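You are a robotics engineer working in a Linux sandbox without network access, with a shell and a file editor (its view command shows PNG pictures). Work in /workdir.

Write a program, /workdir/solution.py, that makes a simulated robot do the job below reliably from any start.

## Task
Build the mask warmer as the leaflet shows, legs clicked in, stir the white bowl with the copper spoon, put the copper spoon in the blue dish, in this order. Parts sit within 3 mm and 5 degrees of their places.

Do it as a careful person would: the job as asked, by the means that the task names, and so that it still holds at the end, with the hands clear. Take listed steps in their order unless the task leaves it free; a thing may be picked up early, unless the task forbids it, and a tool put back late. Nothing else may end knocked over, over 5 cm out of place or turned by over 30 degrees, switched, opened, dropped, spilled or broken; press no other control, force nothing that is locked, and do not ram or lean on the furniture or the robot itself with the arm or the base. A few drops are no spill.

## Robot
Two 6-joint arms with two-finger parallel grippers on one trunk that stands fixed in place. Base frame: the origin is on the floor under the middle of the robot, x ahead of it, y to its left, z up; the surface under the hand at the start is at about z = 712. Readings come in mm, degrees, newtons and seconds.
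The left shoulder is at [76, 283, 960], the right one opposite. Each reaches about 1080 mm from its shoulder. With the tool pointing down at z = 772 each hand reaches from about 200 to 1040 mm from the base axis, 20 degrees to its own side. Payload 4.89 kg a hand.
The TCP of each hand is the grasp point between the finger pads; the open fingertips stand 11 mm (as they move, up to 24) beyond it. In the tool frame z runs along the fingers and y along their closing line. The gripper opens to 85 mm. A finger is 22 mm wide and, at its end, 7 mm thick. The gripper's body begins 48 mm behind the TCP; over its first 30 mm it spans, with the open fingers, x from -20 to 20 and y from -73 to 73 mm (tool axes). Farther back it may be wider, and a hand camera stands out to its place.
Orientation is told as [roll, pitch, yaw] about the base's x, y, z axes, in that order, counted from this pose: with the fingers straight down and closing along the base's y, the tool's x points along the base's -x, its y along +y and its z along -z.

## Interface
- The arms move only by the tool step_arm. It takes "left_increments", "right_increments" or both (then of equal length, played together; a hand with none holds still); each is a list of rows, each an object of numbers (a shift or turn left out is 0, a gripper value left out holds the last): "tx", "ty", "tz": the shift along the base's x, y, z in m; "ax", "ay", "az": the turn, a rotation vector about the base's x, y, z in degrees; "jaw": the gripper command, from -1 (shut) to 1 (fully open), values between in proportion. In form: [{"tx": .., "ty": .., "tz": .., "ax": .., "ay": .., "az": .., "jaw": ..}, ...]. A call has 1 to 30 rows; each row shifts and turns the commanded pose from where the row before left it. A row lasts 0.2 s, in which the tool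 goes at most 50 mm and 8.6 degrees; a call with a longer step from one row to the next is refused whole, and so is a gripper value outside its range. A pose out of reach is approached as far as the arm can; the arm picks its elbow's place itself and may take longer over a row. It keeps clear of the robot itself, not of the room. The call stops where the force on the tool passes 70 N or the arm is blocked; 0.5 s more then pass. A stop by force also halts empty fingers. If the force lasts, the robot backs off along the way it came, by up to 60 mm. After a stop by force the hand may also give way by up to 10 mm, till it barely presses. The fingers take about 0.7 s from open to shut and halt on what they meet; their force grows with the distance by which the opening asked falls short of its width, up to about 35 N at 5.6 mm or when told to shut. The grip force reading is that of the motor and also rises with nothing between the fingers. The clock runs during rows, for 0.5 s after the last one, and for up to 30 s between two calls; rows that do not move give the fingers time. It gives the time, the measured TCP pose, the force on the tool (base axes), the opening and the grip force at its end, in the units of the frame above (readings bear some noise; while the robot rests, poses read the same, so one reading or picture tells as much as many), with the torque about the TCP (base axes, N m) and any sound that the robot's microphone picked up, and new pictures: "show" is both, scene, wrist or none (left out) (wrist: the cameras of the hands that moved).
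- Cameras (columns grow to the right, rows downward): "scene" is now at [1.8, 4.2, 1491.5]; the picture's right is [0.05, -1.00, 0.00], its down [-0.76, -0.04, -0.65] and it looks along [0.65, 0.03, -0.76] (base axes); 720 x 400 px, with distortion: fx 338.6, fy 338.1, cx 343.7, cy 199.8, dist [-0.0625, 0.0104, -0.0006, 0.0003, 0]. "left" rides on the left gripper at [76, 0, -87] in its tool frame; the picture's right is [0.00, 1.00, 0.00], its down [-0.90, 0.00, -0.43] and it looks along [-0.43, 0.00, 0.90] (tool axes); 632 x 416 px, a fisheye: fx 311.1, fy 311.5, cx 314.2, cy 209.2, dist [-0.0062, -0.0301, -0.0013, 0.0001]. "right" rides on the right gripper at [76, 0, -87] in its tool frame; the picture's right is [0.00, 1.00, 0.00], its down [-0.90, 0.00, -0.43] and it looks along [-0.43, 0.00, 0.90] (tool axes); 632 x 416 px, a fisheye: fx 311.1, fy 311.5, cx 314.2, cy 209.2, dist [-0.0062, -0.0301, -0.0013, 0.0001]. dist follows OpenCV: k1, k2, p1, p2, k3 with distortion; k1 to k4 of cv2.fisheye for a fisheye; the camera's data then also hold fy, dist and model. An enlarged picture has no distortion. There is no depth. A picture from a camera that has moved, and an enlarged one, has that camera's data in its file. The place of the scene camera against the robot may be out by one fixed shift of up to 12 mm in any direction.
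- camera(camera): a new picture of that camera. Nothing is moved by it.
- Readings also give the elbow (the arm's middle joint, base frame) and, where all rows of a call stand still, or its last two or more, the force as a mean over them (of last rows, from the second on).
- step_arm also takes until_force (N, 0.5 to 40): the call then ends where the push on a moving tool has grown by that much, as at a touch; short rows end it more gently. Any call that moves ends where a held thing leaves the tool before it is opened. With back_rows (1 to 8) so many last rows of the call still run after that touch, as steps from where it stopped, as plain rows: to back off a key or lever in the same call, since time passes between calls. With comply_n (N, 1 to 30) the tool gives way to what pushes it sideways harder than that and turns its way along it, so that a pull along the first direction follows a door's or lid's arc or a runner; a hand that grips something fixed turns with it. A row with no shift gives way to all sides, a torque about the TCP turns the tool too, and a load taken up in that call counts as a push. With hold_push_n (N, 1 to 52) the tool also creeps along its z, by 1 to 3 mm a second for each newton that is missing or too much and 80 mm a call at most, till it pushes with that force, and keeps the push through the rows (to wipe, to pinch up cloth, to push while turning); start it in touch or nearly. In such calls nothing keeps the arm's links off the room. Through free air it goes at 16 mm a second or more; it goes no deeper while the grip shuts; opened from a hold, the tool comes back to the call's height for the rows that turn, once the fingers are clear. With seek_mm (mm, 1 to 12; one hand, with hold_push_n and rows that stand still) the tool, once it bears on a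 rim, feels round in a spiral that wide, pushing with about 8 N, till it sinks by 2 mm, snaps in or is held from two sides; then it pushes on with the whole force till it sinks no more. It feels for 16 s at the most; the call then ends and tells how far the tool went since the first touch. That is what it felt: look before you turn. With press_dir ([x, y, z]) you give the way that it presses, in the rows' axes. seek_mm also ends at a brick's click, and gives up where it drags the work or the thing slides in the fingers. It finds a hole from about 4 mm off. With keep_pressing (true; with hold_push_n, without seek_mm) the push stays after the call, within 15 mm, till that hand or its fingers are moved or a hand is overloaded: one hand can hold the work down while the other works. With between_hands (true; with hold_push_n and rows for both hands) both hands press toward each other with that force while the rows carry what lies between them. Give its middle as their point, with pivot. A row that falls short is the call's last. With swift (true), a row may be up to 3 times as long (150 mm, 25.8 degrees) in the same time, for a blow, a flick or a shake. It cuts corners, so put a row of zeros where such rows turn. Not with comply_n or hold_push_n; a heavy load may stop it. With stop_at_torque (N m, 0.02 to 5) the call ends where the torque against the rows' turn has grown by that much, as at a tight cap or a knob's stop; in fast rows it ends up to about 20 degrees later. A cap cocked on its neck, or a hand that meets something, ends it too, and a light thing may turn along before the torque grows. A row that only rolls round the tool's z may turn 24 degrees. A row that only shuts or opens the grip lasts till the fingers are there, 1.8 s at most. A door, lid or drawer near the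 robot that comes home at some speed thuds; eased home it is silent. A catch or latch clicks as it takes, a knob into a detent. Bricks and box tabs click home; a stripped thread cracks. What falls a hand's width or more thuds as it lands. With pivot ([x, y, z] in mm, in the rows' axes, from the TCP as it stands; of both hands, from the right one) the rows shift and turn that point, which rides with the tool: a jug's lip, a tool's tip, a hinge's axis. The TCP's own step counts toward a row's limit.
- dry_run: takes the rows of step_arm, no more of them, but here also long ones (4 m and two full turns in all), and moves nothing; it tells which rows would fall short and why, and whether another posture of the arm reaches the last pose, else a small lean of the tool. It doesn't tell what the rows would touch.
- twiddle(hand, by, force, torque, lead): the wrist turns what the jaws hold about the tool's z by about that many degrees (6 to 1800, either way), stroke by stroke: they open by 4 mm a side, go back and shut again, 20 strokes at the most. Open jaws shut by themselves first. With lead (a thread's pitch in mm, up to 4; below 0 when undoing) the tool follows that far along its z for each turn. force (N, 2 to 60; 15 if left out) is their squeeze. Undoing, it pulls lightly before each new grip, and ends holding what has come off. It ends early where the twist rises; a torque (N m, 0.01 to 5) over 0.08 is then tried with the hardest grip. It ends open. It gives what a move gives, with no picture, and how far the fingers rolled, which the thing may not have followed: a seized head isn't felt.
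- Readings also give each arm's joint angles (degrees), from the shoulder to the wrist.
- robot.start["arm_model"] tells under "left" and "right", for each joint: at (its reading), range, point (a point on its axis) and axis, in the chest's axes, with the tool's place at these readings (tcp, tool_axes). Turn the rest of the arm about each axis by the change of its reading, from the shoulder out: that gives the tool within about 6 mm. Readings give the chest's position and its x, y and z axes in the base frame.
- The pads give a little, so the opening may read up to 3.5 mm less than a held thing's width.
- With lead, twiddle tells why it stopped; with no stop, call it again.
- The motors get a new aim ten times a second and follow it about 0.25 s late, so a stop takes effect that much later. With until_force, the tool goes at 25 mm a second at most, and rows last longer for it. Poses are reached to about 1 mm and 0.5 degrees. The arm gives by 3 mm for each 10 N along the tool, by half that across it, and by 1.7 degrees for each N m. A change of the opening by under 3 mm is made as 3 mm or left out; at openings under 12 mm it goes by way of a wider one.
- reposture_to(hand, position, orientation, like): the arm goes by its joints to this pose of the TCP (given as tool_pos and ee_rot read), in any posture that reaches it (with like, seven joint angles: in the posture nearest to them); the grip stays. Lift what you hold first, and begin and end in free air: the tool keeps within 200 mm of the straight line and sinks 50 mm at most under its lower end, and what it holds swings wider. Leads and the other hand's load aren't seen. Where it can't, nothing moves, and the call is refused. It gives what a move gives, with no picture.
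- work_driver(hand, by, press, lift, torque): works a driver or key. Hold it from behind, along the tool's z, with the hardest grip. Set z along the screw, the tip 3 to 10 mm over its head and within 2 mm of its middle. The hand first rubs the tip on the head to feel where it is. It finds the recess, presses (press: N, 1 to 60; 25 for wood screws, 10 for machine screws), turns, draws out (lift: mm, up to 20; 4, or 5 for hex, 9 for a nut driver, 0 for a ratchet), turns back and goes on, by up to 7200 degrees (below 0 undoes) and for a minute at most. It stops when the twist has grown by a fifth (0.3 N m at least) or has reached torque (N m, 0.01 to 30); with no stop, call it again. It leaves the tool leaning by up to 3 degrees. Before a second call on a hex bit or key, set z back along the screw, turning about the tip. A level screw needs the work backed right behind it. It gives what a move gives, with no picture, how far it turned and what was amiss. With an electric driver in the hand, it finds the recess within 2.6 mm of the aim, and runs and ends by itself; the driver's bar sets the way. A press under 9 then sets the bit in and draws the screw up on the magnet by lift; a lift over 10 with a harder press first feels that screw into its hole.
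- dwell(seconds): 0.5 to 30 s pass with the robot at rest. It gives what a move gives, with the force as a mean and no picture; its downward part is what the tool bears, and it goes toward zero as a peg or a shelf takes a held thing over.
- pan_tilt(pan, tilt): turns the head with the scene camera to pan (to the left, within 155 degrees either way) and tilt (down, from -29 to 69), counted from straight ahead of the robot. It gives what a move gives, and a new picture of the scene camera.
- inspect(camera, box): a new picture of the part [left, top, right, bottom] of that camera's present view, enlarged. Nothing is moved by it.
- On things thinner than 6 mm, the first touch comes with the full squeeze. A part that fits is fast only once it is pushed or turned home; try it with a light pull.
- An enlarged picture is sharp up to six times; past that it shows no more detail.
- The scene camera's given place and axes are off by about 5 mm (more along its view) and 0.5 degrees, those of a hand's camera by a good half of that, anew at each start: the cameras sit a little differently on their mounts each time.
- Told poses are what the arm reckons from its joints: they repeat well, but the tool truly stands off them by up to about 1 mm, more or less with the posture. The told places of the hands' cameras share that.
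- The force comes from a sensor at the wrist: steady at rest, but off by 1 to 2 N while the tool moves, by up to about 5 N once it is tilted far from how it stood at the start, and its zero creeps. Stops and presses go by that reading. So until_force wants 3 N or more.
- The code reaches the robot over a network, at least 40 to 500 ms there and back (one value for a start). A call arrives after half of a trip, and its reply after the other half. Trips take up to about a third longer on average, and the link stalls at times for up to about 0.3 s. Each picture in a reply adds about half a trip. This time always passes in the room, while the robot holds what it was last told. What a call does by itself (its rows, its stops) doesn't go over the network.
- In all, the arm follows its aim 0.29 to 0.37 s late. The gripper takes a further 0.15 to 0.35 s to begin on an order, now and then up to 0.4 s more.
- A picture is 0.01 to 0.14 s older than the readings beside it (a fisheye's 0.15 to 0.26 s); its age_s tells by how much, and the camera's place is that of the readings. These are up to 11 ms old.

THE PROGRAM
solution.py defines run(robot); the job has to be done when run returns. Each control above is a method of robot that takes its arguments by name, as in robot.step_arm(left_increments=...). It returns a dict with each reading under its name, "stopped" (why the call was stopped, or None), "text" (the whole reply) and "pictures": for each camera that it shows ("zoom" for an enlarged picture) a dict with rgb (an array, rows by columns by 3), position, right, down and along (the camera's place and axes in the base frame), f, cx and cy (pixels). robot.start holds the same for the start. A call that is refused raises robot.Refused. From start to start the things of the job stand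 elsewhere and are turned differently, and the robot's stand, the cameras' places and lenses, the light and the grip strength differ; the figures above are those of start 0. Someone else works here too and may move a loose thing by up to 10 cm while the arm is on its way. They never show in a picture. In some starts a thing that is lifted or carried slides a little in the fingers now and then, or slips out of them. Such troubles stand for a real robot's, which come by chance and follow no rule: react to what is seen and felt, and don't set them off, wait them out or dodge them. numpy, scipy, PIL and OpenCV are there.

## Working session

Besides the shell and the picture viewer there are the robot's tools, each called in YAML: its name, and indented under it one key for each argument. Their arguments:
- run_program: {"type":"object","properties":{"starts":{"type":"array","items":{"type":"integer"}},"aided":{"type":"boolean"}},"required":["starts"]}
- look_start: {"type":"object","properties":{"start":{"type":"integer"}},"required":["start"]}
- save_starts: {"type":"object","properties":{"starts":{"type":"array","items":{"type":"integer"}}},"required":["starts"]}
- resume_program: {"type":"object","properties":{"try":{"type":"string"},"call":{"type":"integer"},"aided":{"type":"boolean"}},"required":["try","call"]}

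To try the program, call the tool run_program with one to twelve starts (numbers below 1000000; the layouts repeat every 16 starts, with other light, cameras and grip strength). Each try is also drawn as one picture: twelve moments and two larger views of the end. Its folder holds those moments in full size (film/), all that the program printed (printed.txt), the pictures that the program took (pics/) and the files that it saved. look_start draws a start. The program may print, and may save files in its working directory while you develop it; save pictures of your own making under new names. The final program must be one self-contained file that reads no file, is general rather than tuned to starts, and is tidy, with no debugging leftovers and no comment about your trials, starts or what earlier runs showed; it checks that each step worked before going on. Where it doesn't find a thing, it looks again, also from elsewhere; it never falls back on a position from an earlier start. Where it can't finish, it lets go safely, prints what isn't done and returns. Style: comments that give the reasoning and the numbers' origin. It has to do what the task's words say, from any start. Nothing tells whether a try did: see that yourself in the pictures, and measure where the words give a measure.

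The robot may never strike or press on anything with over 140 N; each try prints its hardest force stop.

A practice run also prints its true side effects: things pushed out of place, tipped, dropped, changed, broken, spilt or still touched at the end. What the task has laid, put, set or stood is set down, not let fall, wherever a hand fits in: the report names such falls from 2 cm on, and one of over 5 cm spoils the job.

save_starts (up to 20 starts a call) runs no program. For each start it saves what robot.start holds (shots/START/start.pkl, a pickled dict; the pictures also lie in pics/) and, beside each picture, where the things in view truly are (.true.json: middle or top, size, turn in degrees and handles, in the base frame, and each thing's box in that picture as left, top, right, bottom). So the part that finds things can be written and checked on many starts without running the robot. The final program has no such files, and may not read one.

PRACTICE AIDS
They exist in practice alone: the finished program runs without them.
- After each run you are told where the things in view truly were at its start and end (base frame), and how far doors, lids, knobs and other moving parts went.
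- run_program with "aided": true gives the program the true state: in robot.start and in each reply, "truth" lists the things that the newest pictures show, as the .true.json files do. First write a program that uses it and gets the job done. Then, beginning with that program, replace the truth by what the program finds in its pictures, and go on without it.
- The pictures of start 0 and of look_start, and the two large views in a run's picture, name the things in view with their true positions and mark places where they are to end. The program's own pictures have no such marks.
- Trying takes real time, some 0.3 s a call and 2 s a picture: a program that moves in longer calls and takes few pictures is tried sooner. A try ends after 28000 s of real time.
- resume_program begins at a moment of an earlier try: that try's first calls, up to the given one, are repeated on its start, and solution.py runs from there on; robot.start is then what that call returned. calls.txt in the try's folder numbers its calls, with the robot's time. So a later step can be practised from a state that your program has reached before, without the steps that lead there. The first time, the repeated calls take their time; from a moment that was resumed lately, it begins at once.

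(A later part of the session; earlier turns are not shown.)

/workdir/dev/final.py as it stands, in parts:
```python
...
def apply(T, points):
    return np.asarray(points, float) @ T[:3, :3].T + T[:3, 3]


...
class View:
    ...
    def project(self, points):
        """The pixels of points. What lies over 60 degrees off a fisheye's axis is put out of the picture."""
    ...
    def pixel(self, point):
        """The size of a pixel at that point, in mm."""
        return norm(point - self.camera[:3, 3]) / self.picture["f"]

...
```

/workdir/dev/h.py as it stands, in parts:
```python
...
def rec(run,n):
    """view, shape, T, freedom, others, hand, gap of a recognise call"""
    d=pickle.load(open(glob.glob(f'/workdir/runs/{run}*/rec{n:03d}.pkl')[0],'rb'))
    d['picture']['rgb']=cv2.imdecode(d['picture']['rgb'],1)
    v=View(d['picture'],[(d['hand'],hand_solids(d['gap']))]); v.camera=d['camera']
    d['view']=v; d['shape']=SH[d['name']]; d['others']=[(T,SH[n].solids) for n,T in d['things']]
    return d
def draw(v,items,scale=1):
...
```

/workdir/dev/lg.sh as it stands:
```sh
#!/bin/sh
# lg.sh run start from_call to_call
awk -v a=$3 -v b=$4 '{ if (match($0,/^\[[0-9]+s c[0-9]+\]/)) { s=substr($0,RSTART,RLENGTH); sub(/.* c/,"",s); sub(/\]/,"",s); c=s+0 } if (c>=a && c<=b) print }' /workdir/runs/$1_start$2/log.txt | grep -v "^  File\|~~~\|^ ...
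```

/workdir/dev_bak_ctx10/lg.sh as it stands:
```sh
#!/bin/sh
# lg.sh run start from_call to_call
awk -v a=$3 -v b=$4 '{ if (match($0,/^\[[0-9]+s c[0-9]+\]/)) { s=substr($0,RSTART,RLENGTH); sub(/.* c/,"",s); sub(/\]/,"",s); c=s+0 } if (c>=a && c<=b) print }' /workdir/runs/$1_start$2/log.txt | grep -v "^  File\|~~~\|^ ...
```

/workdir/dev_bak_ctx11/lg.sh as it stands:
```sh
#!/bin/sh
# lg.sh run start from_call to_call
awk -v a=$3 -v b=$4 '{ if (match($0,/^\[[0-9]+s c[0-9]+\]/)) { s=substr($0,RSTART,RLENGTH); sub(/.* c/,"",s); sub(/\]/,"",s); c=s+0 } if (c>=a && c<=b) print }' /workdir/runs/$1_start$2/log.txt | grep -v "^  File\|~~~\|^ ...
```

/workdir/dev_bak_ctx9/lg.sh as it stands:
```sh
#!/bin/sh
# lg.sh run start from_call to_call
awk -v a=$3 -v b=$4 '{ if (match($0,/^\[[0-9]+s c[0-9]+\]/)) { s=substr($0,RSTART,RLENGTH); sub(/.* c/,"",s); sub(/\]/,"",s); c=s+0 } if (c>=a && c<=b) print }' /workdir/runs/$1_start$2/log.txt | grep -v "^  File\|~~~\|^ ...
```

```bash
cd /workdir/dev; cat h.py; ./lg.sh 059 142 85 160 200 | grep -v "line_up\|in hand"; cd ../runs/059_start142; python -c "
import cv2,numpy as np
ims=[cv2.resize(cv2.imread(f),(500,500)) for f in ['ov050.jpg','ov052.jpg','ov059.jpg']]
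cv2.imwrite('/tmp/a.png',np.hstack(ims))"
```

```text
import pickle,glob,json,time,sys
for f in ('p1_geom','p2_shapes','p3_vision','p4_arm','p5_world','p6_job'): exec(open(f'/workdir/dev/{f}.py').read())
np.set_printoptions(suppress=True,linewidth=200,precision=2)
SH={s.name:s for s in (BASE,CUP,CANDLE,BLOCK,PLATE,BOWL,SPOON,DISH,LEG)}
def P(T): return f"({T[0,3]:.1f},{T[1,3]:.1f},{T[2,3]:.1f} y{heading(T[:,0]):.1f} t{tilt(T):.1f})"
def pic(path):
    d=json.load(open(path+'.json')); d['rgb']=cv2.imread(path+'.png')[...,::-1].copy(); return d
def rec(run,n):
    """view, shape, T, freedom, others, hand, gap of a recognise call"""
    d=pickle.load(open(glob.glob(f'/workdir/runs/{run}*/rec{n:03d}.pkl')[0],'rb'))
    d['picture']['rgb']=cv2.imdecode(d['picture']['rgb'],1)
    v=View(d['picture'],[(d['hand'],hand_solids(d['gap']))]); v.camera=d['camera']
    d['view']=v; d['shape']=SH[d['name']]; d['others']=[(T,SH[n].solids) for n,T in d['things']]
    return d
def draw(v,items,scale=1):
    im=cv2.resize(np.uint8(v.picture['rgb'])[...,::-1],None,fx=scale,fy=scale,interpolation=cv2.INTER_CUBIC).copy()
    for sh,T,*o in items:
        o=o[0] if o else ()
        m=edge_matches(v,sh,T,1.0,o)
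        if not len(m[0]): continue
        px=v.project(apply(T,m[0])); ok=m[3]&(abs(((px-m[1])*m[2]).sum(1))<max(1.2,.5/v.pixel(T[:3,3])))
        for p,k in zip(px,ok): cv2.circle(im,tuple(np.int32(((p+.5)*scale-.5)*4)),4,(0,255,0) if k else (255,0,255),-1,cv2.LINE_AA,2)
    return im
def sheet(ims,cols,out='/tmp/a.png',w=None):
    w=w or ims[0].shape[1]
    a=[cv2.resize(i,(w,int(i.shape[0]*w/i.shape[1])),interpolation=cv2.INTER_AREA) for i in ims]; rows=[]
    for i in range(0,len(a),cols):
        r=a[i:i+cols]; h=max(x.shape[0] for x in r)
        rows.append(np.hstack([np.pad(x,((0,h-x.shape[0]),(0,0),(0,0))) for x in r]+[np.zeros((h,w,3),np.uint8)]*(cols-len(r))))
    cv2.imwrite(out,np.vstack(rows))
[206s c86] #25 confirm spoon ok (704.1,60.7,711.6 y46.9 t0.0) d=[-1.3 -0. 0. ] r=[0. 0. 0.4] ag=0.88/99 col=0.88
[211s c88] creep (False, ([ 0.1, -0.2, -0. ]), [-0.1, -0.7, 0.9], '')
[213s c89] creep (True, ([ 0.1, -0. , 3.8]), [0.5, -0.2, 0.5], '')
[213s c90] #26 confirm spoon ok (704.6,61.2,711.6 y46.7 t0.0) d=[0.5 0.5 0. ] r=[ 0. 0. -0.1] ag=0.89/72 col=0.96
[214s c91] [670.0, 24.2, 736.0] w 12.0 g 36.8 F [0.7, -0.5, 1.1] []
[217s c93] #27 check_load spoon ok (704.4,60.9,738.5 y47.4 t1.6) d=[ 0.1 -0. -2.1] r=[-1.5 0.6 0.6] ag=0.88/67 col=1.00
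[217s c93] lay_down (679.3,87.0,711.6 y0.0 t0.0)
[227s c95] creep (True, ([ 0.7, 0.3, 14.5]), [0.7, -0.8, 1.2], '(680.0,87.5,711.1 y0.3 t0.1)')
[239s c101] #28 spot leg block ok (867.1,254.8,711.6 y68.4 t0.0) d=[ 0.3 -0.1 0. ] r=[ 0. 0. -0.3] ag=0.98/213 col=1.00
[239s c102] #29 confirm leg ok (839.7,185.1,720.6 y68.3 t0.0) d=[0.2 0.1 0. ] r=[ 0. 0. -0.1] ag=0.96/132 col=0.29
[239s c102] pick ('leg', '(839.7,185.1,720.6 y68.4 t0.0)', ([ -7., 621., 1.]), [[0.09, -0.33, -0.94], [-1.45, 5.42, 68.69]], 'camx', np.float64(-0.2))
[246s c105] #30 confirm leg ok (839.6,185.2,720.6 y68.3 t0.0) d=[-0. 0.1 0. ] r=[ 0. 0. -0.] ag=0.92/131 col=0.08
[252s c107] creep (False, ([-0.3, 0.2, -0.4]), [0.0, -1.0, -0.5], '')
[252s c108] #31 confirm leg ok (840.0,184.8,720.6 y68.4 t0.0) d=[ 0.4 -0.3 0. ] r=[ 0. 0. -0.] ag=0.73/131 col=0.05
[255s c109] [833.7, 186.1, 789.0] w 14.0 g 36.5 F [0.2, -0.5, -0.2] []
[257s c111] #32 check_load leg ok (839.6,185.1,750.2 y68.3 t0.5) d=[-0.1 0.3 -0.1] r=[-0.2 0.4 -0.1] ag=0.80/82 col=0.18
[257s c111] bring [-22. 746. 7.]
[263s c113] #33 confirm base ok (804.2,-40.0,711.6 y45.3 t0.0) d=[-0.4 -0.1 0. ] r=[ 0. 0. -0.] ag=0.89/190 col=1.00
[263s c114] #34 check_load leg ok (877.9,-38.7,777.0 y60.6 t0.3) d=[0.1 0. 0.5] r=[-0.1 0. -0. ] ag=0.80/82 col=0.11
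[269s c116] creep (True, ([ 0.5, -0.3, 4. ]), [-0.9, -1.3, -0.5], '(878.9,-39.6,722.1 y60.2 t0.2)')
[271s c117] [872.4, -38.3, 789.8] w 14.0 g 36.7 F [-3.0, -0.1, 10.8] []
[273s c118] [873.5, -38.4, 779.3] w 14.0 g 36.9 F [-2.4, 1.3, 21.0] ['heard: snap']
[289s c126] #35 spot leg block ok (867.3,255.1,711.6 y68.4 t0.0) d=[0.1 0.3 0. ] r=[ 0. 0. -0.3] ag=0.98/218 col=1.00
[289s c127] #36 confirm leg ok (858.3,232.0,720.6 y68.3 t0.0) d=[0.3 0.1 0. ] r=[ 0. 0. -0.] ag=0.93/133 col=0.29
[289s c127] pick ('leg', '(858.3,232.0,720.6 y68.4 t0.0)', ([ -4., 667., -3.]), [[0.04, -0.17, -0.98], [-0.74, 2.75, 67.94]], 'camx', np.float64(-0.3))
[296s c130] #37 confirm leg ok (858.0,231.8,720.6 y68.3 t0.0) d=[-0.4 -0.1 0. ] r=[ 0. 0. -0.1] ag=0.92/131 col=0.21
[302s c132] creep (False, ([-0.1, -0.1, 0.8]), [-0.2, -0.9, -0.1], '')
[302s c133] #38 confirm leg ok (858.2,231.5,720.6 y68.0 t0.0) d=[ 0.3 -0.4 0. ] r=[ 0. 0. -0.4] ag=0.81/131 col=0.11
[304s c134] [855.0, 232.1, 789.5] w 14.0 g 36.5 F [-0.2, -1.5, -0.4] []
[307s c136] #39 check_load leg ok (858.0,231.8,750.0 y68.4 t0.2) d=[ 0.1 -0.2 -0.1] r=[-0.2 0.2 -0. ] ag=0.81/79 col=0.05
[307s c136] bring [-27. 764. -3.]
[313s c138] #40 confirm base ok (803.5,-40.1,711.6 y45.1 t0.0) d=[-0.7 -0.1 0. ] r=[ 0. 0. -0.1] ag=0.88/260 col=0.98
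[313s c139] #41 check_load leg ok (805.1,-113.2,777.1 y45.6 t0.1) d=[ 0.3 -0.1 0.1] r=[ 0. -0.1 0. ] ag=0.82/80 col=0.16
[320s c141] creep (True, ([0.4, 0. , 3.7]), [1.2, -0.3, 0.1], '(804.5,-113.4,721.8 y45.1 t0.0)')
[322s c142] [801.4, -112.1, 790.5] w 14.0 g 37.1 F [-0.9, 0.4, 10.7] []
[324s c143] [802.4, -112.4, 781.4] w 14.0 g 37.2 F [-2.3, 2.4, 21.6] ['heard: snap']
[340s c151] #42 spot leg block ok (867.1,254.9,711.6 y68.4 t0.0) d=[-0.1 -0.2 0. ] r=[ 0. 0. -0.3] ag=0.99/223 col=1.00
[340s c152] #43 confirm leg ok (876.7,278.4,720.6 y68.4 t0.0) d=[0.4 0.3 0. ] r=[ 0. 0. -0.] ag=0.95/131 col=0.82
[340s c152] pick ('leg', '(876.7,278.4,720.6 y68.4 t0.0)', ([ -1., 721., -6.]), [[0.0, 0.0, -1.0], [0.0, 0.0, 66.4]], 'camx', np.float64(-0.3))
[348s c155] #44 confirm leg ok (876.7,278.1,720.6 y68.3 t0.0) d=[-0. -0.3 0. ] r=[ 0. 0. -0.1] ag=0.95/132 col=0.29
[353s c157] creep (False, ([ 0.4, -0.1, -0.1]), [0.5, -0.9, 2.3], '')
[353s c158] #45 confirm leg ok (876.3,278.1,720.6 y68.4 t0.0) d=[-0.4 -0.1 0. ] r=[0. 0. 0.] ag=0.81/131 col=0.18
[356s c159] [877.3, 277.7, 788.5] w 14.0 g 36.7 F [0.3, -1.9, 5.3] []
```

View /tmp/a.png

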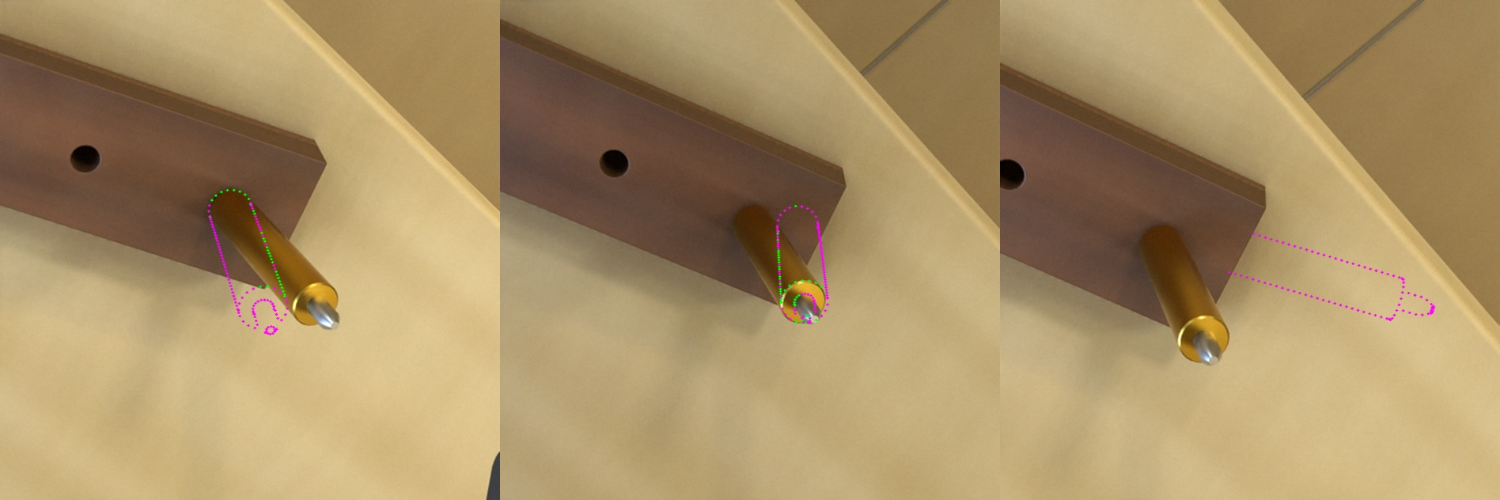

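```bash
cd /workdir/dev; ./lg.sh 059 143 92 175 190 | grep -v "line_up\|in hand\|^Trouble"
```

```text
[211s c97] #27 spot leg block ok (795.8,228.8,712.5 y51.9 t0.0) d=[1. 0.1 0. ] r=[0. 0. 0.4] ag=0.88/233 col=1.00
[211s c98] #28 confirm leg ok (780.3,209.2,721.5 y51.9 t0.0) d=[-0. 0.2 0. ] r=[0. 0. 0.] ag=0.85/129 col=0.47
[211s c98] pick ('leg', '(780.3,209.2,721.5 y51.9 t0.0)', ([ -6., 642., -2.]), [[0.0, 0.0, -1.0], [0.0, 0.0, 66.4]], 'camx', np.float64(-0.5))
[218s c101] #29 confirm leg ok (779.2,208.8,721.5 y51.8 t0.0) d=[-1.1 -0.4 0. ] r=[ 0. 0. -0.2] ag=0.78/130 col=0.63
[224s c103] creep (False, ([-0.6, -0. , 0.5]), [0.4, -0.2, -0.3], '')
[224s c104] #30 confirm leg ok (784.6,207.7,721.5 y51.9 t0.0) d=[ 5.4 -1.1 0. ] r=[ 0. 0. -0.1] ag=0.61/127 col=0.55
[224s c104] TROUBLE the leg is not between the fingers
[234s c108] #31 spot base ok (700.1,-3.9,712.5 y44.9 t0.0) d=[ 0.4 -0.3 0. ] r=[0. 0. 0.6] ag=0.87/291 col=0.98
 ranked leg 1 [(0.57, '(780.4,209.0,721.5 y0.0 t0.0)'), (0.55, '(780.8,209.0,721.5 y-0.1 t0.0)'), (0.51, '(785.2,208.7,717.5 y0.0 t2.3)')]
[245s c113] #32 borne_out leg ok (779.0,207.0,721.5 y-0.1 t0.0) d=[-1.4 -2. 0. ] r=[ 0. 0. -0.1] ag=0.80/130 col=0.39
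[245s c113] #33 borne_out leg ok (779.0,206.9,721.5 y-0.1 t0.0) d=[-1.7 -2.1 0. ] r=[ 0. 0. -0.] ag=0.80/130 col=0.39
[245s c113] #34 borne_out leg ok (779.5,203.5,715.4 y0.1 t0.7) d=[-5.8 -5.2 -2. ] r=[-0.6 2. 0. ] ag=0.82/114 col=0.39
[245s c113] #35 borne_out leg ok (779.5,203.3,714.3 y0.3 t0.6) d=[-8.8 -5. -4.2] r=[-0.1 3.6 0.3] ag=0.83/112 col=0.39
 ranked leg 1 [(0.63, '(779.0,207.0,721.5 y-0.1 t0.0)'), (0.63, '(779.0,206.9,721.5 y-0.1 t0.0)'), (0.52, '(779.5,203.3,714.3 y0.3 t0.6)')]
[255s c117] #36 borne_out leg ok (779.2,209.2,721.5 y-0.0 t0.0) d=[-1.2 0.2 0. ] r=[ 0. 0. -0.] ag=0.79/262 col=1.00
[255s c117] #37 borne_out leg ok (779.2,209.2,721.5 y-0.0 t0.0) d=[-1.5 0.2 0. ] r=[0. 0. 0.] ag=0.79/262 col=1.00
[255s c117] #38 borne_out leg ok (779.7,209.5,723.6 y3.7 t0.7) d=[-5.5 0.8 6.1] r=[0.3 1.7 3.7] ag=0.91/261 col=1.00
[255s c117] #39 borne_out leg ok (779.8,209.3,722.5 y0.2 t0.7) d=[-8.5 1. 4.1] r=[0.4 3.2 0.2] ag=0.84/262 col=1.00
 ranked leg 2 [(0.68, '(779.2,209.2,721.5 y-0.0 t0.0)'), (0.68, '(779.2,209.2,721.5 y-0.0 t0.0)'), (0.67, '(779.7,209.5,723.6 y3.7 t0.7)')]
[255s c117] seek ('leg', '(779.2,209.2,721.5 y-0.0 t0.0)')
[255s c117] pick ('leg', '(779.2,209.2,721.5 y-0.0 t0.0)', ([ -6., 641., 6.]), [[0.0, 0.0, -1.0], [0.0, 0.0, 66.4]], 'camx', np.float64(-1.0))
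[266s c120] #40 confirm leg ok (779.0,208.7,721.5 y-0.0 t0.0) d=[-0.2 -0.5 0. ] r=[ 0. 0. -0.] ag=0.78/131 col=1.00
[272s c122] creep (False, ([0.1, 0. , 0.3]), [0.9, -0.4, 0.3], '')
[272s c123] #41 confirm leg ok (779.0,208.5,721.5 y0.1 t0.0) d=[-0. -0.2 0. ] r=[0. 0. 0.1] ag=0.63/131 col=1.00
[274s c124] [779.1, 208.7, 788.3] w 13.9 g 25.8 F [0.8, 0.0, 0.9] []
[277s c126] #42 check_load leg ok (779.6,208.9,751.4 y-0.0 t0.6) d=[0.7 0.4 0.2] r=[ 0.3 -0.4 -0. ] ag=0.79/75 col=1.00
[277s c126] bring [-28. 705. -2.]
[282s c128] #43 confirm base ok (698.8,-4.2,712.5 y44.9 t0.0) d=[-1.2 -0.3 0. ] r=[0. 0. 0.] ag=0.81/277 col=0.99
[282s c129] #44 check_load leg ok (700.2,-77.9,777.6 y-29.9 t0.5) d=[ 0.4 -0.2 -0.2] r=[-0.1 -0.1 0. ] ag=0.84/75 col=1.00
[288s c131] creep (True, ([0.5, 0.1, 3.3]), [0.1, 0.5, 0.0], '(699.3,-77.6,722.3 y-29.9 t0.2)')
[290s c132] [700.0, -78.4, 789.1] w 13.9 g 25.7 F [0.4, 1.2, 10.8] []
[292s c133] [700.1, -78.6, 772.4] w 13.9 g 25.3 F [0.4, 0.1, 13.9] ['heard: snap']
[306s c140] #45 spot leg block ok (795.7,228.8,712.5 y51.9 t0.0) d=[-0.1 -0. 0. ] r=[0. 0. 0.4] ag=0.90/239 col=1.00
[306s c141] #46 confirm leg ok (811.0,248.6,721.5 y52.0 t0.0) d=[-0.1 0.2 0. ] r=[0. 0. 0.] ag=0.80/132 col=0.97
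[306s c141] pick ('leg', '(811.0,248.6,721.5 y51.9 t0.0)', ([ -3., 662., -5.]), [[0.0, 0.0, -1.0], [0.0, 0.0, 66.4]], 'camx', np.float64(-0.5))
[313s c144] #47 confirm leg ok (809.8,248.6,721.5 y51.9 t0.0) d=[-1.2 0. 0. ] r=[ 0. 0. -0.1] ag=0.76/131 col=0.63
[318s c146] creep (False, ([ 0.1, -0.3, 0.4]), [0.1, 0.2, -0.2], '')
[318s c147] #48 confirm leg ok (809.2,247.8,721.5 y51.6 t0.0) d=[-0.5 -0.8 0. ] r=[ 0. 0. -0.4] ag=0.59/130 col=0.76
[321s c148] [809.9, 248.3, 788.4] w 13.6 g 25.8 F [0.3, -0.5, -0.3] []
[323s c150] #49 check_load leg ok (810.2,248.3,751.3 y52.9 t0.4) d=[ 1.1 0.2 -0.1] r=[-0.1 -0.4 1. ] ag=0.80/70 col=0.77
[323s c150] bring [-18. 622. 2.]
[329s c152] #50 confirm base ok (698.5,-3.6,712.5 y44.9 t0.0) d=[-0.3 0.7 0. ] r=[ 0. 0. -0.] ag=0.80/221 col=0.88
[329s c153] #51 check_load leg ok (698.4,69.9,777.2 y45.1 t0.8) d=[-0.3 0.4 -0.3] r=[ 0.2 0.3 -0. ] ag=0.76/71 col=0.51
[334s c155] creep (True, ([ 0.3, -0.2, 3.3]), [0.2, 0.5, 1.4], '(699.4,69.9,722.3 y44.6 t0.3)')
[336s c156] [699.1, 69.4, 789.4] w 13.6 g 26.1 F [-0.1, 1.0, 10.4] []
[338s c157] [699.5, 69.3, 771.7] w 13.6 g 25.8 F [-0.4, -0.7, 14.0] ['heard: snap']
[351s c164] #52 spot leg block ok (795.6,228.7,712.5 y52.0 t0.0) d=[-0.1 -0. 0. ] r=[0. 0. 0.4] ag=0.93/245 col=1.00
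[351s c165] #53 confirm leg ok (842.2,288.3,721.5 y52.0 t0.0) d=[0.4 0.5 0. ] r=[0. 0. 0.] ag=0.85/131 col=0.97
[351s c165] pick ('leg', '(842.2,288.3,721.5 y52.0 t0.0)', ([ 0., 685., 7.]), [[0.0, 0.0, -1.0], [0.0, 0.0, 66.4]], 'camx', np.float64(-0.7))
[358s c168] #54 confirm leg ok (840.4,287.9,721.5 y47.5 t0.0) d=[-1.8 -0.4 0. ] r=[ 0. 0. -4.4] ag=0.80/132 col=0.97
[364s c170] creep (False, ([0. , 0.3, 0.7]), [0.7, 0.2, 0.0], '')
[364s c171] #55 confirm leg NO (840.2,287.5,721.5 y51.9 t0.0) d=[-0.2 -0.5 0. ] r=[ 0. 0. -0.1] ag=0.52/130 col=0.97
[364s c171] #56 confirm leg ok (846.2,288.4,716.0 y52.0 t0.0) d=[ 5.8 0.4 -5.5] r=[0. 0. 0.] ag=0.72/114 col=0.95
[364s c171] TROUBLE the leg is not between the fingers
[376s c175] #57 spot base ok (700.2,-3.9,712.5 y44.9 t0.0) d=[ 0.3 -0.4 0. ] r=[0. 0. 0.6] ag=0.90/248 col=0.98
 ranked leg 1 [(0.52, '(841.4,288.2,721.5 y0.0 t0.0)'), (0.48, '(841.5,288.6,721.5 y-0.0 t0.0)'), (0.47, '(841.5,288.6,721.5 y0.0 t0.0)')]
```

```bash
cd /workdir/dev; ./lg.sh 059 143 176 300 190 | grep "confirm leg\|TROUBLE\|calibrate\|check_load\|seek" | head -40; ./lg.sh 059 143 0 30 190 | grep "calibrate\|feel"; cd ../runs/059_start143; python -c "
import cv2,numpy as np
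ims=[cv2.resize(cv2.imread(f),(500,500)) for f in ['ov030.jpg','ov055.jpg','ov056.jpg']]
cv2.imwrite('/tmp/a.png',np.hstack(ims))"
```

```text
[399s c184] seek ('leg', '(840.4,288.2,721.5 y0.0 t0.0)')
[410s c187] #74 confirm leg ok (840.5,288.1,721.5 y0.0 t0.0) d=[ 0. -0.1 0. ] r=[0. 0. 0.] ag=0.77/131 col=1.00
[416s c190] #75 confirm leg NO (840.8,287.8,721.5 y-0.1 t0.0) d=[ 0.3 -0.3 0. ] r=[ 0. 0. -0.1] ag=0.47/131 col=1.00
[416s c190] #76 confirm leg ok (845.6,287.4,716.0 y0.0 t0.0) d=[ 5.1 -0.7 -5.5] r=[0. 0. 0.] ag=0.76/115 col=0.97
[416s c190] TROUBLE the leg is not between the fingers
[452s c203] seek ('leg', '(840.4,288.0,721.5 y0.0 t0.0)')
[462s c206] #94 confirm leg ok (840.3,288.0,721.5 y0.0 t0.0) d=[-0.2 0. 0. ] r=[0. 0. 0.] ag=0.80/131 col=1.00
[467s c209] #95 confirm leg NO (839.9,287.3,721.5 y-0.2 t0.0) d=[-0.4 -0.7 0. ] r=[ 0. 0. -0.2] ag=0.53/131 col=1.00
[467s c209] #96 confirm leg ok (846.0,287.4,716.0 y0.0 t0.0) d=[ 5.7 -0.6 -5.5] r=[0. 0. 0.] ag=0.79/115 col=0.97
[467s c209] TROUBLE the leg is not between the fingers
[505s c222] seek ('leg', '(840.3,288.0,721.5 y0.0 t0.0)')
[516s c225] #114 confirm leg ok (840.7,288.1,721.5 y0.1 t0.0) d=[0.4 0.1 0. ] r=[0. 0. 0.] ag=0.75/131 col=1.00
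[522s c228] #115 confirm leg ok (846.9,287.4,721.5 y-0.0 t0.0) d=[ 6.2 -0.7 0. ] r=[ 0. 0. -0.1] ag=0.57/124 col=0.89
[522s c228] TROUBLE the leg is not between the fingers
[557s c241] seek ('leg', '(840.5,287.7,721.5 y0.0 t0.0)')
[569s c244] #133 confirm leg ok (840.4,287.9,721.5 y0.1 t0.0) d=[-0.1 0.2 0. ] r=[0. 0. 0.] ag=0.79/131 col=1.00
[575s c247] #134 confirm leg NO (839.9,287.8,721.5 y-0.0 t0.0) d=[-0.5 -0.1 0. ] r=[ 0. 0. -0.1] ag=0.45/130 col=1.00
[575s c247] #135 confirm leg ok (846.9,287.5,715.3 y0.0 t0.0) d=[ 6.5 -0.4 -6.2] r=[0. 0. 0.] ag=0.75/114 col=0.97
[575s c247] TROUBLE the leg is not between the fingers
[611s c260] seek ('leg', '(840.4,288.0,721.5 y0.0 t0.0)')
[620s c263] #153 confirm leg ok (840.5,288.0,721.5 y0.0 t0.0) d=[0.1 0.1 0. ] r=[0. 0. 0.] ag=0.79/131 col=1.00
[626s c266] #154 confirm leg NO (840.0,288.0,721.5 y-0.1 t0.0) d=[-0.5 -0.1 0. ] r=[ 0. 0. -0.1] ag=0.55/130 col=1.00
[626s c266] #155 confirm leg ok (846.3,287.5,716.0 y0.0 t0.0) d=[ 5.8 -0.5 -5.5] r=[0. 0. 0.] ag=0.81/113 col=0.97
[626s c266] TROUBLE the leg is not between the fingers
[660s c279] seek ('leg', '(840.3,288.0,721.5 y0.0 t0.0)')
[667s c282] #171 confirm leg ok (840.4,288.1,721.5 y0.1 t0.0) d=[0.1 0.1 0. ] r=[0. 0. 0.] ag=0.79/131 col=1.00
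[674s c285] #172 confirm leg ok (840.2,287.6,721.5 y-0.1 t0.0) d=[-0.3 -0.5 0. ] r=[ 0. 0. -0.2] ag=0.59/130 col=1.00
[678s c288] #173 check_load leg ok (840.6,288.9,751.1 y0.0 t0.4) d=[0.5 0.3 0.1] r=[ 0. -0.4 -0. ] ag=0.83/76 col=1.00
[686s c291] #175 check_load leg ok (626.8,-5.0,778.2 y-29.0 t0.4) d=[ 0. -0.6 0.2] r=[-0.2 0. 1. ] ag=0.83/76 col=1.00
[47s c14] feel_table 712.5
[53s c16] #2 calibrate base ok (699.6,-1.9,711.0 y44.9 t0.2) d=[ 0.3 -0.6 -1.5] r=[-0.1 0.2 0.7] ag=0.79/355 col=1.00
[60s c18] #3 calibrate base ok (696.4,-2.6,711.0 y44.8 t0.2) d=[-0.2 0.8 -1.5] r=[-0.2 -0.1 0.6] ag=0.79/355 col=1.00
[67s c20] #4 calibrate base ok (697.2,-5.7,711.7 y44.8 t0.2) d=[-0.7 -0.1 -0.8] r=[ 0.1 -0.1 0.6] ag=0.79/355 col=1.00
[67s c20] calibrate (([-1.6, -0.3, -1. , -0. , -0.1, 0. ]), '(698.4,-3.7,712.5 y44.8 t0.0)')
```

View /tmp/a.png

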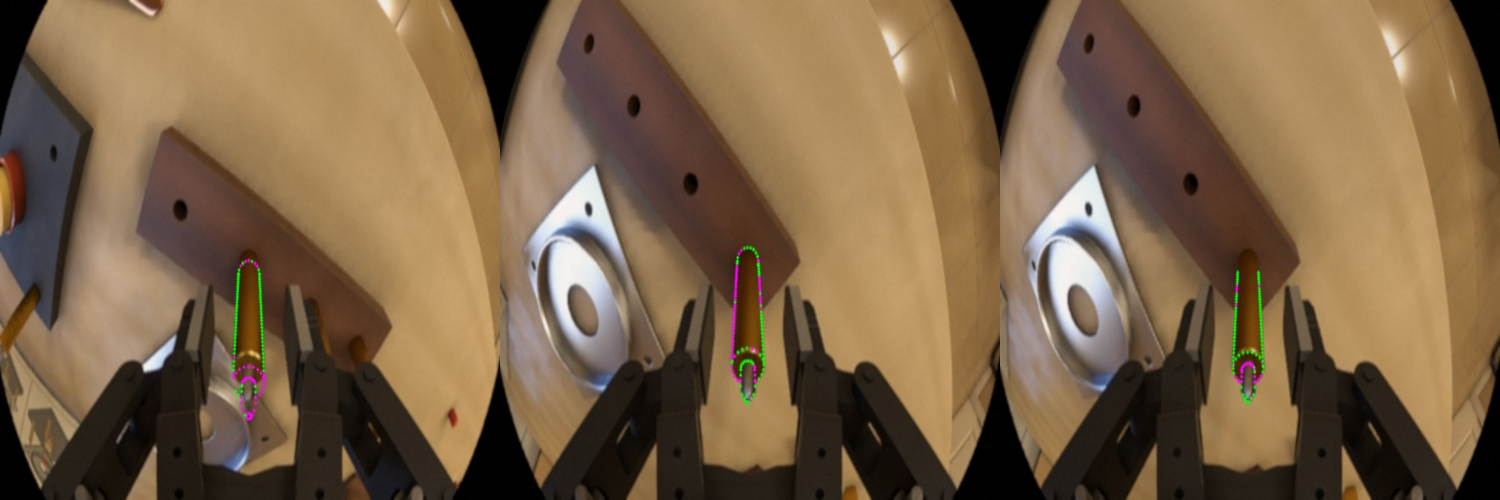

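```bash
cd /workdir/dev; ./lg.sh 059 146 150 345 170 | grep -v "line_up\|^Trouble\|borne_out\|ranked leg 1 \[\]"
```

```text
[338s c152] #42 spot leg block ok (709.9,128.9,712.4 y28.7 t0.0) d=[1.3 0. 0. ] r=[ 0. 0. -0.9] ag=0.94/240 col=1.00
[338s c153] #43 confirm leg ok (731.7,140.6,721.4 y28.7 t0.0) d=[-0. -0.3 0. ] r=[0. 0. 0.] ag=0.87/132 col=0.97
[338s c153] pick ('leg', '(731.7,140.6,721.4 y28.7 t0.0)', ([-12., 619., -4.]), [[0.0, 0.0, -1.0], [0.0, 0.0, 66.4]], 'camx', np.float64(-0.7))
[345s c156] #44 confirm leg ok (732.2,139.4,721.4 y28.7 t0.0) d=[ 0.4 -1.1 0. ] r=[ 0. 0. -0.] ag=0.95/130 col=0.97
[350s c158] creep (False, ([ 0.4, -0.2, 0.3]), [-0.3, 0.6, 0.7], '')
[350s c159] #45 confirm leg ok (731.8,138.7,721.4 y28.6 t0.0) d=[-0.4 -0.7 0. ] r=[ 0. 0. -0.2] ag=0.80/130 col=1.00
[352s c160] [732.7, 139.3, 788.3] w 14.1 g 25.5 F [0.0, 0.7, 0.9] []
[355s c162] #46 check_load leg ok (733.2,138.8,747.5 y28.8 t2.4) d=[ 1.6 -1.1 -3.6] r=[1.7 1.7 0. ] ag=0.87/98 col=1.00
 in hand leg [ 1.6 -1.1 -3.6] [-1.2 2.2 0. ] w 14.1 slide 5.5
[355s c162] TROUBLE the leg has slid down in the fingers
[360s c163] creep (False, ([0.7, 0.3, 0.4]), [-0.1, 0.1, -0.4], '(733.9,139.1,717.9 y28.8 t2.4)')
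[372s c169] #47 spot base ok (662.6,-109.9,712.4 y45.3 t0.0) d=[-0.2 -0.5 0. ] r=[ 0. 0. -0.6] ag=0.96/271 col=1.00
[378s c173] #48 spot leg block ok (709.9,128.7,712.4 y28.7 t0.0) d=[ 1.4 -0.2 0. ] r=[ 0. 0. -1.] ag=0.97/239 col=1.00
[378s c174] #49 confirm leg ok (731.9,140.3,721.4 y28.7 t0.0) d=[0.1 1.8 0. ] r=[0. 0. 0.] ag=0.86/132 col=0.97
[378s c174] pick ('leg', '(731.9,140.3,721.4 y28.7 t0.0)', ([-12., 619., -4.]), [[0.0, 0.0, -1.0], [0.0, 0.0, 66.4]], 'camx', np.float64(-0.7))
[386s c177] #50 confirm leg ok (731.9,139.3,721.4 y28.7 t0.0) d=[-0. -1. 0.] r=[ 0. 0. -0.] ag=0.90/130 col=0.97
[391s c179] creep (False, ([ 0.2, 0.1, -1. ]), [0.6, 0.4, 0.7], '')
[391s c180] #51 confirm leg ok (732.0,138.8,721.4 y28.4 t0.0) d=[ 0.1 -0.5 0. ] r=[ 0. 0. -0.3] ag=0.78/130 col=1.00
[393s c181] [732.1, 139.5, 786.9] w 14.1 g 25.6 F [0.5, 1.0, 0.8] []
[396s c183] #52 check_load leg ok (732.2,138.0,748.8 y28.7 t0.8) d=[ 0.4 -1.2 -2.2] r=[ 0.5 0.6 -0. ] ag=0.85/96 col=1.00
 in hand leg [ 0.4 -1.2 -2.2] [-0.3 0.7 0. ] w 14.1 slide 2.9
[396s c183] bring [-27. 641. -3.]
[402s c185] #53 confirm base ok (662.0,-110.9,712.4 y45.3 t0.0) d=[-0.6 -0.9 0. ] r=[0. 0. 0.] ag=0.85/212 col=0.89
[402s c186] #54 check_load leg ok (661.5,-36.5,778.1 y15.3 t0.3) d=[0.1 0.2 0.3] r=[0.1 0.2 0. ] ag=0.93/95 col=1.00
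 in hand leg [0.1 0.2 0.3] [ 0. 0.2 -0. ] w 14.1 slide 0.5
[408s c189] creep (True, ([ 0.1, -0.6, 9.9]), [-0.3, 0.3, -1.3], '(661.5,-37.9,728.8 y15.3 t0.2)')
[410s c190] [660.7, -35.7, 788.1] w 13.4 g 25.2 F [-0.1, 0.6, 10.2] []
[412s c191] [661.1, -36.4, 769.3] w 13.4 g 25.3 F [-0.3, 1.1, 13.5] ['heard: snap']
[426s c198] #55 spot leg block ok (710.1,128.8,712.4 y28.7 t0.0) d=[0.2 0.1 0. ] r=[ 0. 0. -1.] ag=0.95/247 col=1.00
[426s c199] #56 confirm leg ok (776.1,164.5,721.4 y28.7 t0.0) d=[ 0.3 -0.3 0. ] r=[0. 0. 0.] ag=0.85/131 col=1.00
[426s c199] pick ('leg', '(776.1,164.5,721.4 y28.7 t0.0)', ([ -9., 652., -7.]), [[0.0, 0.0, -1.0], [0.0, 0.0, 66.4]], 'camx', np.float64(-0.7))
[433s c202] #57 confirm leg ok (776.0,162.9,721.4 y28.7 t0.0) d=[-0.2 -1.6 0. ] r=[ 0. 0. -0.] ag=0.92/131 col=0.97
[439s c204] creep (False, ([-0.1, -0.2, 0.5]), [0.2, -0.4, 1.1], '')
[439s c205] #58 confirm leg ok (775.9,162.9,721.4 y28.6 t0.0) d=[-0.1 -0.1 0. ] r=[ 0. 0. -0.1] ag=0.72/130 col=1.00
[441s c206] [775.9, 162.7, 788.3] w 14.1 g 26.0 F [0.1, 0.0, 0.8] []
[444s c208] #59 check_load leg ok (776.4,161.7,748.4 y28.7 t2.0) d=[ 0.7 -1.1 -3.3] r=[1. 1.7 0. ] ag=0.84/97 col=1.00
 in hand leg [ 0.7 -1.1 -3.3] [-0.5 1.9 0. ] w 14.1 slide 4.5
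[444s c208] bring [-35. 630. 5.]
[453s c210] #60 confirm base ok (661.3,-110.9,712.4 y45.3 t0.0) d=[-0.7 -0.1 0. ] r=[ 0. 0. -0.] ag=0.90/147 col=1.00
[453s c211] #61 check_load leg ok (589.3,-111.8,777.4 y15.3 t0.4) d=[-0.1 -0.2 0.2] r=[-0.1 0.3 -0. ] ag=0.85/96 col=1.00
 in hand leg [-0.1 -0.2 0.2] [ 0.2 0.2 -0. ] w 14.1 slide 0.3
[458s c213] creep (True, ([-0.1, 0. , 10.5]), [0.2, 0.5, 0.7], '(587.7,-110.8,729.4 y15.3 t0.2)')
[460s c214] [586.2, -108.9, 799.4] w 14.1 g 25.5 F [-0.5, 1.2, 12.2] []
[479s c216] [585.0, -108.7, 797.2] w 13.4 g 26.0 F [2.0, 1.8, 7.7] ['the left tool went since the first touch: [-0.2, 0.1, -2.0]']
[481s c217] [585.5, -109.9, 780.0] w 13.4 g 26.3 F [0.9, -0.5, 15.5] []
[483s c218] [585.6, -110.1, 772.0] w 13.4 g 25.9 F [-4.3, 4.2, 40.3] []
[486s c220] TROUBLE the leg did not click
[487s c221] [583.4, -109.0, 772.6] w 13.4 g 25.7 F [0.0, -0.5, -0.6] []
[490s c222] bring [-35. 629. 5.]
[492s c224] #62 confirm base ok (661.5,-110.8,712.4 y45.3 t0.0) d=[0.2 0.1 0. ] r=[0. 0. 0.] ag=0.87/149 col=1.00
[492s c225] #63 check_load leg ok (599.4,-117.0,786.1 y16.0 t13.1) d=[10.7 -5.7 8.3] r=[ -5.8 -11.4 0. ] ag=0.70/90 col=1.00
 in hand leg [10.7 -5.7 8.3] [ -0.6 -12.8 -0. ] w 13.4 slide 6.3
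[497s c227] #64 confirm base ok (661.4,-110.8,712.4 y45.2 t0.0) d=[-0.1 0. 0. ] r=[ 0. 0. -0.1] ag=0.83/103 col=0.85
[497s c228] #65 check_load leg ok (586.3,-110.8,777.7 y15.2 t1.7) d=[-1. 0.7 0.2] r=[ 0.8 1.4 -0. ] ag=0.70/90 col=1.00
 in hand leg [-1. 0.7 0.2] [-0.1 1.6 -0. ] w 13.4 slide 0.3
[504s c230] creep (False, ([0. , 0. , 0.4]), [0.4, -0.2, -0.4], '(587.6,-111.3,719.3 y15.2 t0.1)')
[506s c231] [586.9, -109.1, 771.3] w 13.4 g 25.6 F [-1.4, 1.2, 12.0] []
[508s c232] [588.4, -109.9, 770.7] w 13.4 g 25.6 F [-1.0, 1.5, 29.3] []
[510s c233] [590.9, -111.2, 769.6] w 13.4 g 25.9 F [0.9, -1.0, 41.8] []
[511s c234] TROUBLE the leg did not click
[512s c235] [587.3, -108.6, 769.7] w 13.4 g 26.0 F [1.5, -0.9, 2.0] []
[515s c236] lay_down (775.9,162.9,721.4 y28.7 t0.0)
[527s c238] creep (True, ([ 0.1, -0.1, 1.1]), [1.2, -0.3, 0.7], '(776.0,162.9,707.5 y29.1 t0.1)')
[538s c243] #66 spot base ok (662.3,-110.0,712.4 y45.4 t0.0) d=[ 1. -0.6 0. ] r=[ 0. 0. -0.5] ag=0.98/249 col=1.00
[544s c247] #67 spot leg block ok (710.0,128.5,712.4 y28.6 t0.0) d=[-0. -0.3 0. ] r=[0. 0. 0.5] ag=0.96/246 col=1.00
[544s c248] #68 confirm leg NO (776.4,162.5,721.4 y28.6 t0.0) d=[0.5 0.1 0. ] r=[0. 0. 0.] ag=0.27/131 col=-0.13
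[544s c248] #69 confirm leg NO (777.2,162.8,719.2 y28.6 t0.0) d=[ 1.3 0.4 -2.2] r=[0. 0. 0.] ag=0.24/119 col=-0.13
 ranked leg 1 [(0.37, '(868.2,148.7,719.4 y158.7 t90.0)'), (0.29, '(858.4,149.8,739.4 y158.3 t90.0)'), (0.28, '(801.2,165.2,721.4 y0.0 t0.0)')]
 ranked leg 1 [(0.6, '(861.9,146.8,719.4 y166.5 t90.0)')]
 ranked leg 2 [(0.6, '(862.5,148.3,719.4 y158.6 t90.0)')]
 ends -0.18 0.12
[565s c256] seek ('leg', '(780.5,180.3,719.4 y158.6 t90.0)')
[565s c256] make_room leg
[565s c256] pick ('leg', '(780.5,180.3,719.4 y158.6 t90.0)', ([ -8., 648., -13.]), [[0.26, 0.0, -0.97], [16.27, 0.0, 26.42]], 'camx', np.float64(-1.0))
[575s c259] #72 confirm leg ok (782.9,178.2,719.4 y158.6 t90.0) d=[ 2.4 -2.2 0. ] r=[-0. -0. -0.1] ag=0.71/77 col=1.00
[579s c261] creep (False, ([ 0.2, -0.2, 0.3]), [0.1, 0.1, 0.6], '')
[581s c262] creep (True, ([ 0.1, -0. , 4.4]), [0.3, -0.2, 0.3], '')
[581s c263] #73 confirm leg ok (783.9,174.4,719.4 y153.6 t90.0) d=[ 0.9 -3.7 0. ] r=[ 0. 0. -5.] ag=0.68/50 col=-0.83
[581s c263] TROUBLE the leg is not between the fingers
[593s c267] #74 spot base ok (662.3,-110.0,712.4 y45.4 t0.0) d=[-0.1 0. 0. ] r=[ 0. 0. -0.5] ag=0.97/249 col=1.00
 ranked leg 1 [(0.32, '(865.6,152.3,729.4 y152.8 t90.0)'), (0.31, '(869.1,152.2,719.4 y153.1 t90.0)'), (0.29, '(882.0,145.9,719.4 y153.3 t90.0)')]
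 ranked leg 1 [(0.62, '(860.3,149.1,719.4 y156.8 t90.0)'), (0.47, '(864.1,151.8,729.4 y157.0 t90.0)')]
 ranked leg 2 [(0.56, '(868.7,151.7,719.4 y156.9 t90.0)'), (0.56, '(867.1,150.1,729.4 y156.6 t90.0)')]
 ends -0.22 0.27
[615s c276] seek ('leg', '(787.8,186.2,719.4 y156.9 t90.0)')
[615s c276] make_room leg
[615s c276] pick ('leg', '(787.8,186.2,719.4 y156.9 t90.0)', ([ -9., 697., -15.]), [[0.0, 0.0, -1.0], [0.0, 0.0, 24.4]], 'camx', np.float64(-1.0))
[626s c279] #79 confirm leg ok (785.1,191.2,719.4 y151.6 t90.0) d=[-2.6 5. 0. ] r=[-0. -0. -5.4] ag=0.71/101 col=1.00
[630s c281] creep (True, ([ 0.5, -0.4, 15.1]), [-0.7, -0.8, 1.8], '')
[630s c281] TROUBLE the fingers did not get down around the leg
[640s c285] #80 spot base ok (662.3,-109.8,712.4 y45.4 t0.0) d=[0.1 0.2 0. ] r=[ 0. 0. -0.5] ag=0.96/249 col=1.00
 ranked leg 1 [(0.31, '(868.4,152.3,719.4 y152.9 t90.0)'), (0.28, '(853.8,154.3,739.4 y150.7 t90.0)'), (0.28, '(878.6,148.3,729.4 y156.5 t90.0)')]
 ranked leg 1 [(0.31, '(876.1,147.5,739.4 y156.1 t90.0)'), (0.3, '(855.2,156.8,729.4 y154.2 t90.0)'), (0.28, '(866.2,150.3,739.4 y154.3 t90.0)')]
 ranked leg 1 [(0.38, '(843.3,160.6,719.4 y144.7 t90.0)'), (0.37, '(839.8,152.7,739.4 y144.0 t90.0)'), (0.34, '(839.3,158.4,729.4 y144.6 t90.0)')]
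 ranked leg 1 [(0.32, '(885.6,148.5,719.4 y165.2 t90.0)'), (0.28, '(857.1,158.0,729.4 y158.8 t90.0)'), (0.22, '(854.2,163.3,739.4 y158.2 t90.0)')]
 ranked leg 1 [(0.3, '(499.8,-298.0,739.4 y12.6 t90.0)'), (0.21, '(517.7,-300.9,739.4 y26.5 t90.0)'), (0.16, '(499.4,-298.0,738.2 y15.3 t88.9)')]
 ranked leg 1 [(0.0, '(542.9,-113.3,719.4 y46.3 t90.0)'), (0.0, '(774.3,-132.6,719.4 y150.6 t90.0)'), (0.0, '(681.3,-229.3,719.4 y135.1 t90.0)')]
 ranked leg 1 [(0.29, '(497.5,-306.2,719.4 y8.5 t90.0)'), (0.14, '(497.7,-306.8,720.4 y-172.0 t91.4)'), (0.0, '(512.8,-312.1,719.4 y21.5 t90.0)')]
 ranked leg 1 [(0.0, '(804.8,-150.8,719.4 y150.2 t90.0)'), (0.0, '(704.8,-254.8,719.4 y118.4 t90.0)'), (0.0, '(788.7,-146.6,719.4 y141.8 t90.0)')]
[734s c319] TROUBLE the leg was not found
[739s c323] #89 spot base ok (662.3,-109.8,712.4 y45.4 t0.0) d=[-0. 0.1 0. ] r=[ 0. 0. -0.5] ag=0.96/249 col=1.00
 ranked leg 1 [(0.31, '(868.2,152.3,719.4 y153.1 t90.0)'), (0.3, '(880.8,146.8,719.4 y153.9 t90.0)'), (0.28, '(854.1,154.5,739.4 y151.0 t90.0)')]
 ranked leg 1 [(0.61, '(860.0,149.6,719.4 y156.8 t90.0)')]
 ranked leg 2 [(0.54, '(867.9,150.5,719.4 y153.7 t90.0)')]
 ends -0.2 0.23
[761s c332] seek ('leg', '(789.0,189.5,719.4 y153.7 t90.0)')
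[761s c332] make_room leg
[761s c332] pick ('leg', '(789.0,189.5,719.4 y153.7 t90.0)', ([ -2., 589., -20.]), [[0.5, -0.17, -0.85], [-7.16, 2.39, 28.9]], 'camx', np.float64(-0.9))
[774s c335] #94 confirm leg ok (785.9,187.7,719.4 y153.1 t90.0) d=[-3.1 -1.8 0. ] r=[-0. 0. -0.6] ag=0.78/86 col=0.97
[778s c337] creep (False, ([-0.7, 0.6, 0.7]), [0.9, -0.7, 1.8], '')
[780s c338] creep (True, ([-0. , 0.5, 3.7]), [0.1, -0.3, 1.3], '')
[780s c339] #95 confirm leg ok (784.9,188.9,719.4 y141.0 t90.0) d=[-1. 1.2 0. ] r=[ 0. -0. -12.7] ag=0.80/35 col=-1.00
[780s c339] TROUBLE the leg is not between the fingers
[792s c343] #96 spot base ok (662.2,-110.1,712.4 y45.4 t0.0) d=[-0.1 -0.3 0. ] r=[ 0. 0. -0.4] ag=0.97/248 col=1.00
 ranked leg 1 [(0.38, '(849.2,149.6,739.4 y142.6 t90.0)'), (0.33, '(851.3,148.6,729.4 y142.6 t90.0)'), (0.33, '(855.6,149.7,719.4 y142.5 t90.0)')]
```

```bash
cd /workdir/dev; cat > t28.py <<'E'
from h import *
ims=[]
for run,n in (('059_start146',59),('059_start146',32),('059_start143',55),('059_start143',173)):
    d=rec(run,n); v=d['view']; print(d['name'],v.picture['rgb'].shape,v.picture.get('model'),round(v.pixel(d['T'][:3,3]),2))
    for T in (d['T'],d['F']):
        s=1 if v.picture['rgb'].shape[0]>500 else 3
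        im=draw(v,[(d['shape'],T,d['others'])],s)
        px=v.project(apply(d['T'],[(0,0,0),(0,0,90)]))*s; c=px.mean(0).astype(int); h=int(abs(px[0,1]-px[1,1])*.65)+20
        im=im[max(0,c[1]-h):c[1]+h,max(0,c[0]-h//3):c[0]+h//3]
        ims.append(cv2.resize(im,(230,690),interpolation=cv2.INTER_CUBIC))
cv2.imwrite('/tmp/a.png',np.hstack(ims))
E
python t28.py; ./lg.sh 059 146 0 150 170 | grep "calibrate\|feel\|check_load\|creep (True"
```

```text
leg (632, 632, 3) None 0.28
leg (632, 632, 3) None 0.28
leg (416, 632, 3) fisheye 0.55
leg (632, 632, 3) None 0.28
[44s c13] creep (True, ([ 0.1, 0.3, 15.4]), [-0.5, 0.4, 1.6], '')
[48s c15] feel_table 712.4
[54s c17] #2 calibrate base ok (658.4,-110.1,709.6 y45.1 t0.2) d=[ 0.4 -0.7 -2.8] r=[-0.1 0.2 -0.8] ag=0.81/355 col=1.00
[60s c19] #3 calibrate base ok (662.1,-114.5,708.3 y45.1 t0.1) d=[ 2.2 -1.3 -4.1] r=[-0. -0.1 -0.7] ag=0.88/355 col=0.96
[67s c21] #4 calibrate base ok (664.1,-111.0,709.4 y45.0 t0.2) d=[ 0.5 0.5 -3. ] r=[ 0.1 -0.2 -0.8] ag=0.80/355 col=1.00
[67s c21] calibrate (([ 1.2, 1.9, -3.1, -0.2, 0.1, -0.1]), '(661.5,-110.8,712.4 y45.1 t0.0)')
[92s c34] #8 check_load cup ok (445.7,-100.5,742.4 y-0.0 t0.5) d=[-0.5 -0.8 0.6] r=[-0.2 -0.5 -0. ] ag=0.89/179 col=0.66
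[97s c37] #10 check_load cup ok (661.6,-110.6,741.2 y15.0 t0.4) d=[ 0. -0. -6.4] r=[ 0. -0.5 0. ] ag=0.97/180 col=0.52
[104s c39] creep (True, ([-0.7, 0.2, 4.2]), [0.2, -0.1, 1.4], '(661.8,-110.9,720.6 y14.9 t0.4)')
[132s c56] #15 check_load candle ok (383.5,-169.4,742.2 y0.0 t0.5) d=[-0.6 -0.7 0.7] r=[-0.2 -0.4 0. ] ag=0.97/106 col=0.97
[137s c59] #17 check_load candle ok (661.7,-109.7,765.4 y15.0 t0.4) d=[0.1 0.5 0.2] r=[ 0.2 0. -0. ] ag=0.95/108 col=0.84
[144s c61] creep (True, ([ 0.4, -0.4, 4.2]), [0.8, 0.3, 1.5], '(662.2,-110.7,724.6 y15.5 t0.4)')
[210s c91] creep (True, ([ 0.5, -0.1, 3.7]), [-0.2, 1.2, 1.2], '')
[215s c95] #27 check_load spoon ok (532.3,-0.4,741.6 y87.8 t0.5) d=[-0.6 0.1 -0.1] r=[-0.4 0.3 0.3] ag=0.75/103 col=0.65
[229s c98] creep (True, ([ 0.9, -0.2, 15.2]), [0.6, 0.1, -0.6], '(485.3,-93.7,712.7 y-120.3 t0.2)')
[260s c114] #32 check_load leg ok (644.0,91.0,750.9 y28.7 t0.5) d=[ 0.3 -0.8 -0.1] r=[0.5 0.1 0. ] ag=0.82/96 col=1.00
[266s c117] #34 check_load leg ok (737.3,-110.9,777.5 y15.4 t0.4) d=[ 0.1 -0.3 -0.6] r=[ 0.2 0.4 -0. ] ag=0.89/95 col=1.00
[271s c119] creep (True, ([ 0.3, -0.4, 11.1]), [0.1, 0.2, -0.8], '(735.4,-111.5,730.0 y14.9 t0.3)')
[306s c138] #39 check_load leg ok (688.6,114.6,749.2 y28.7 t1.0) d=[ 0.6 -0.7 -1.7] r=[ 0.7 0.7 -0. ] ag=0.83/98 col=1.00
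[313s c141] #41 check_load leg ok (662.1,-185.2,778.2 y15.0 t0.4) d=[ 0.3 -0.8 0.4] r=[-0.4 -0.3 -0. ] ag=0.89/95 col=1.00
[320s c143] creep (True, ([ 0.5, -0.4, 10.5]), [0.3, -0.1, -1.5], '(662.4,-185.3,729.4 y15.0 t0.4)')
```

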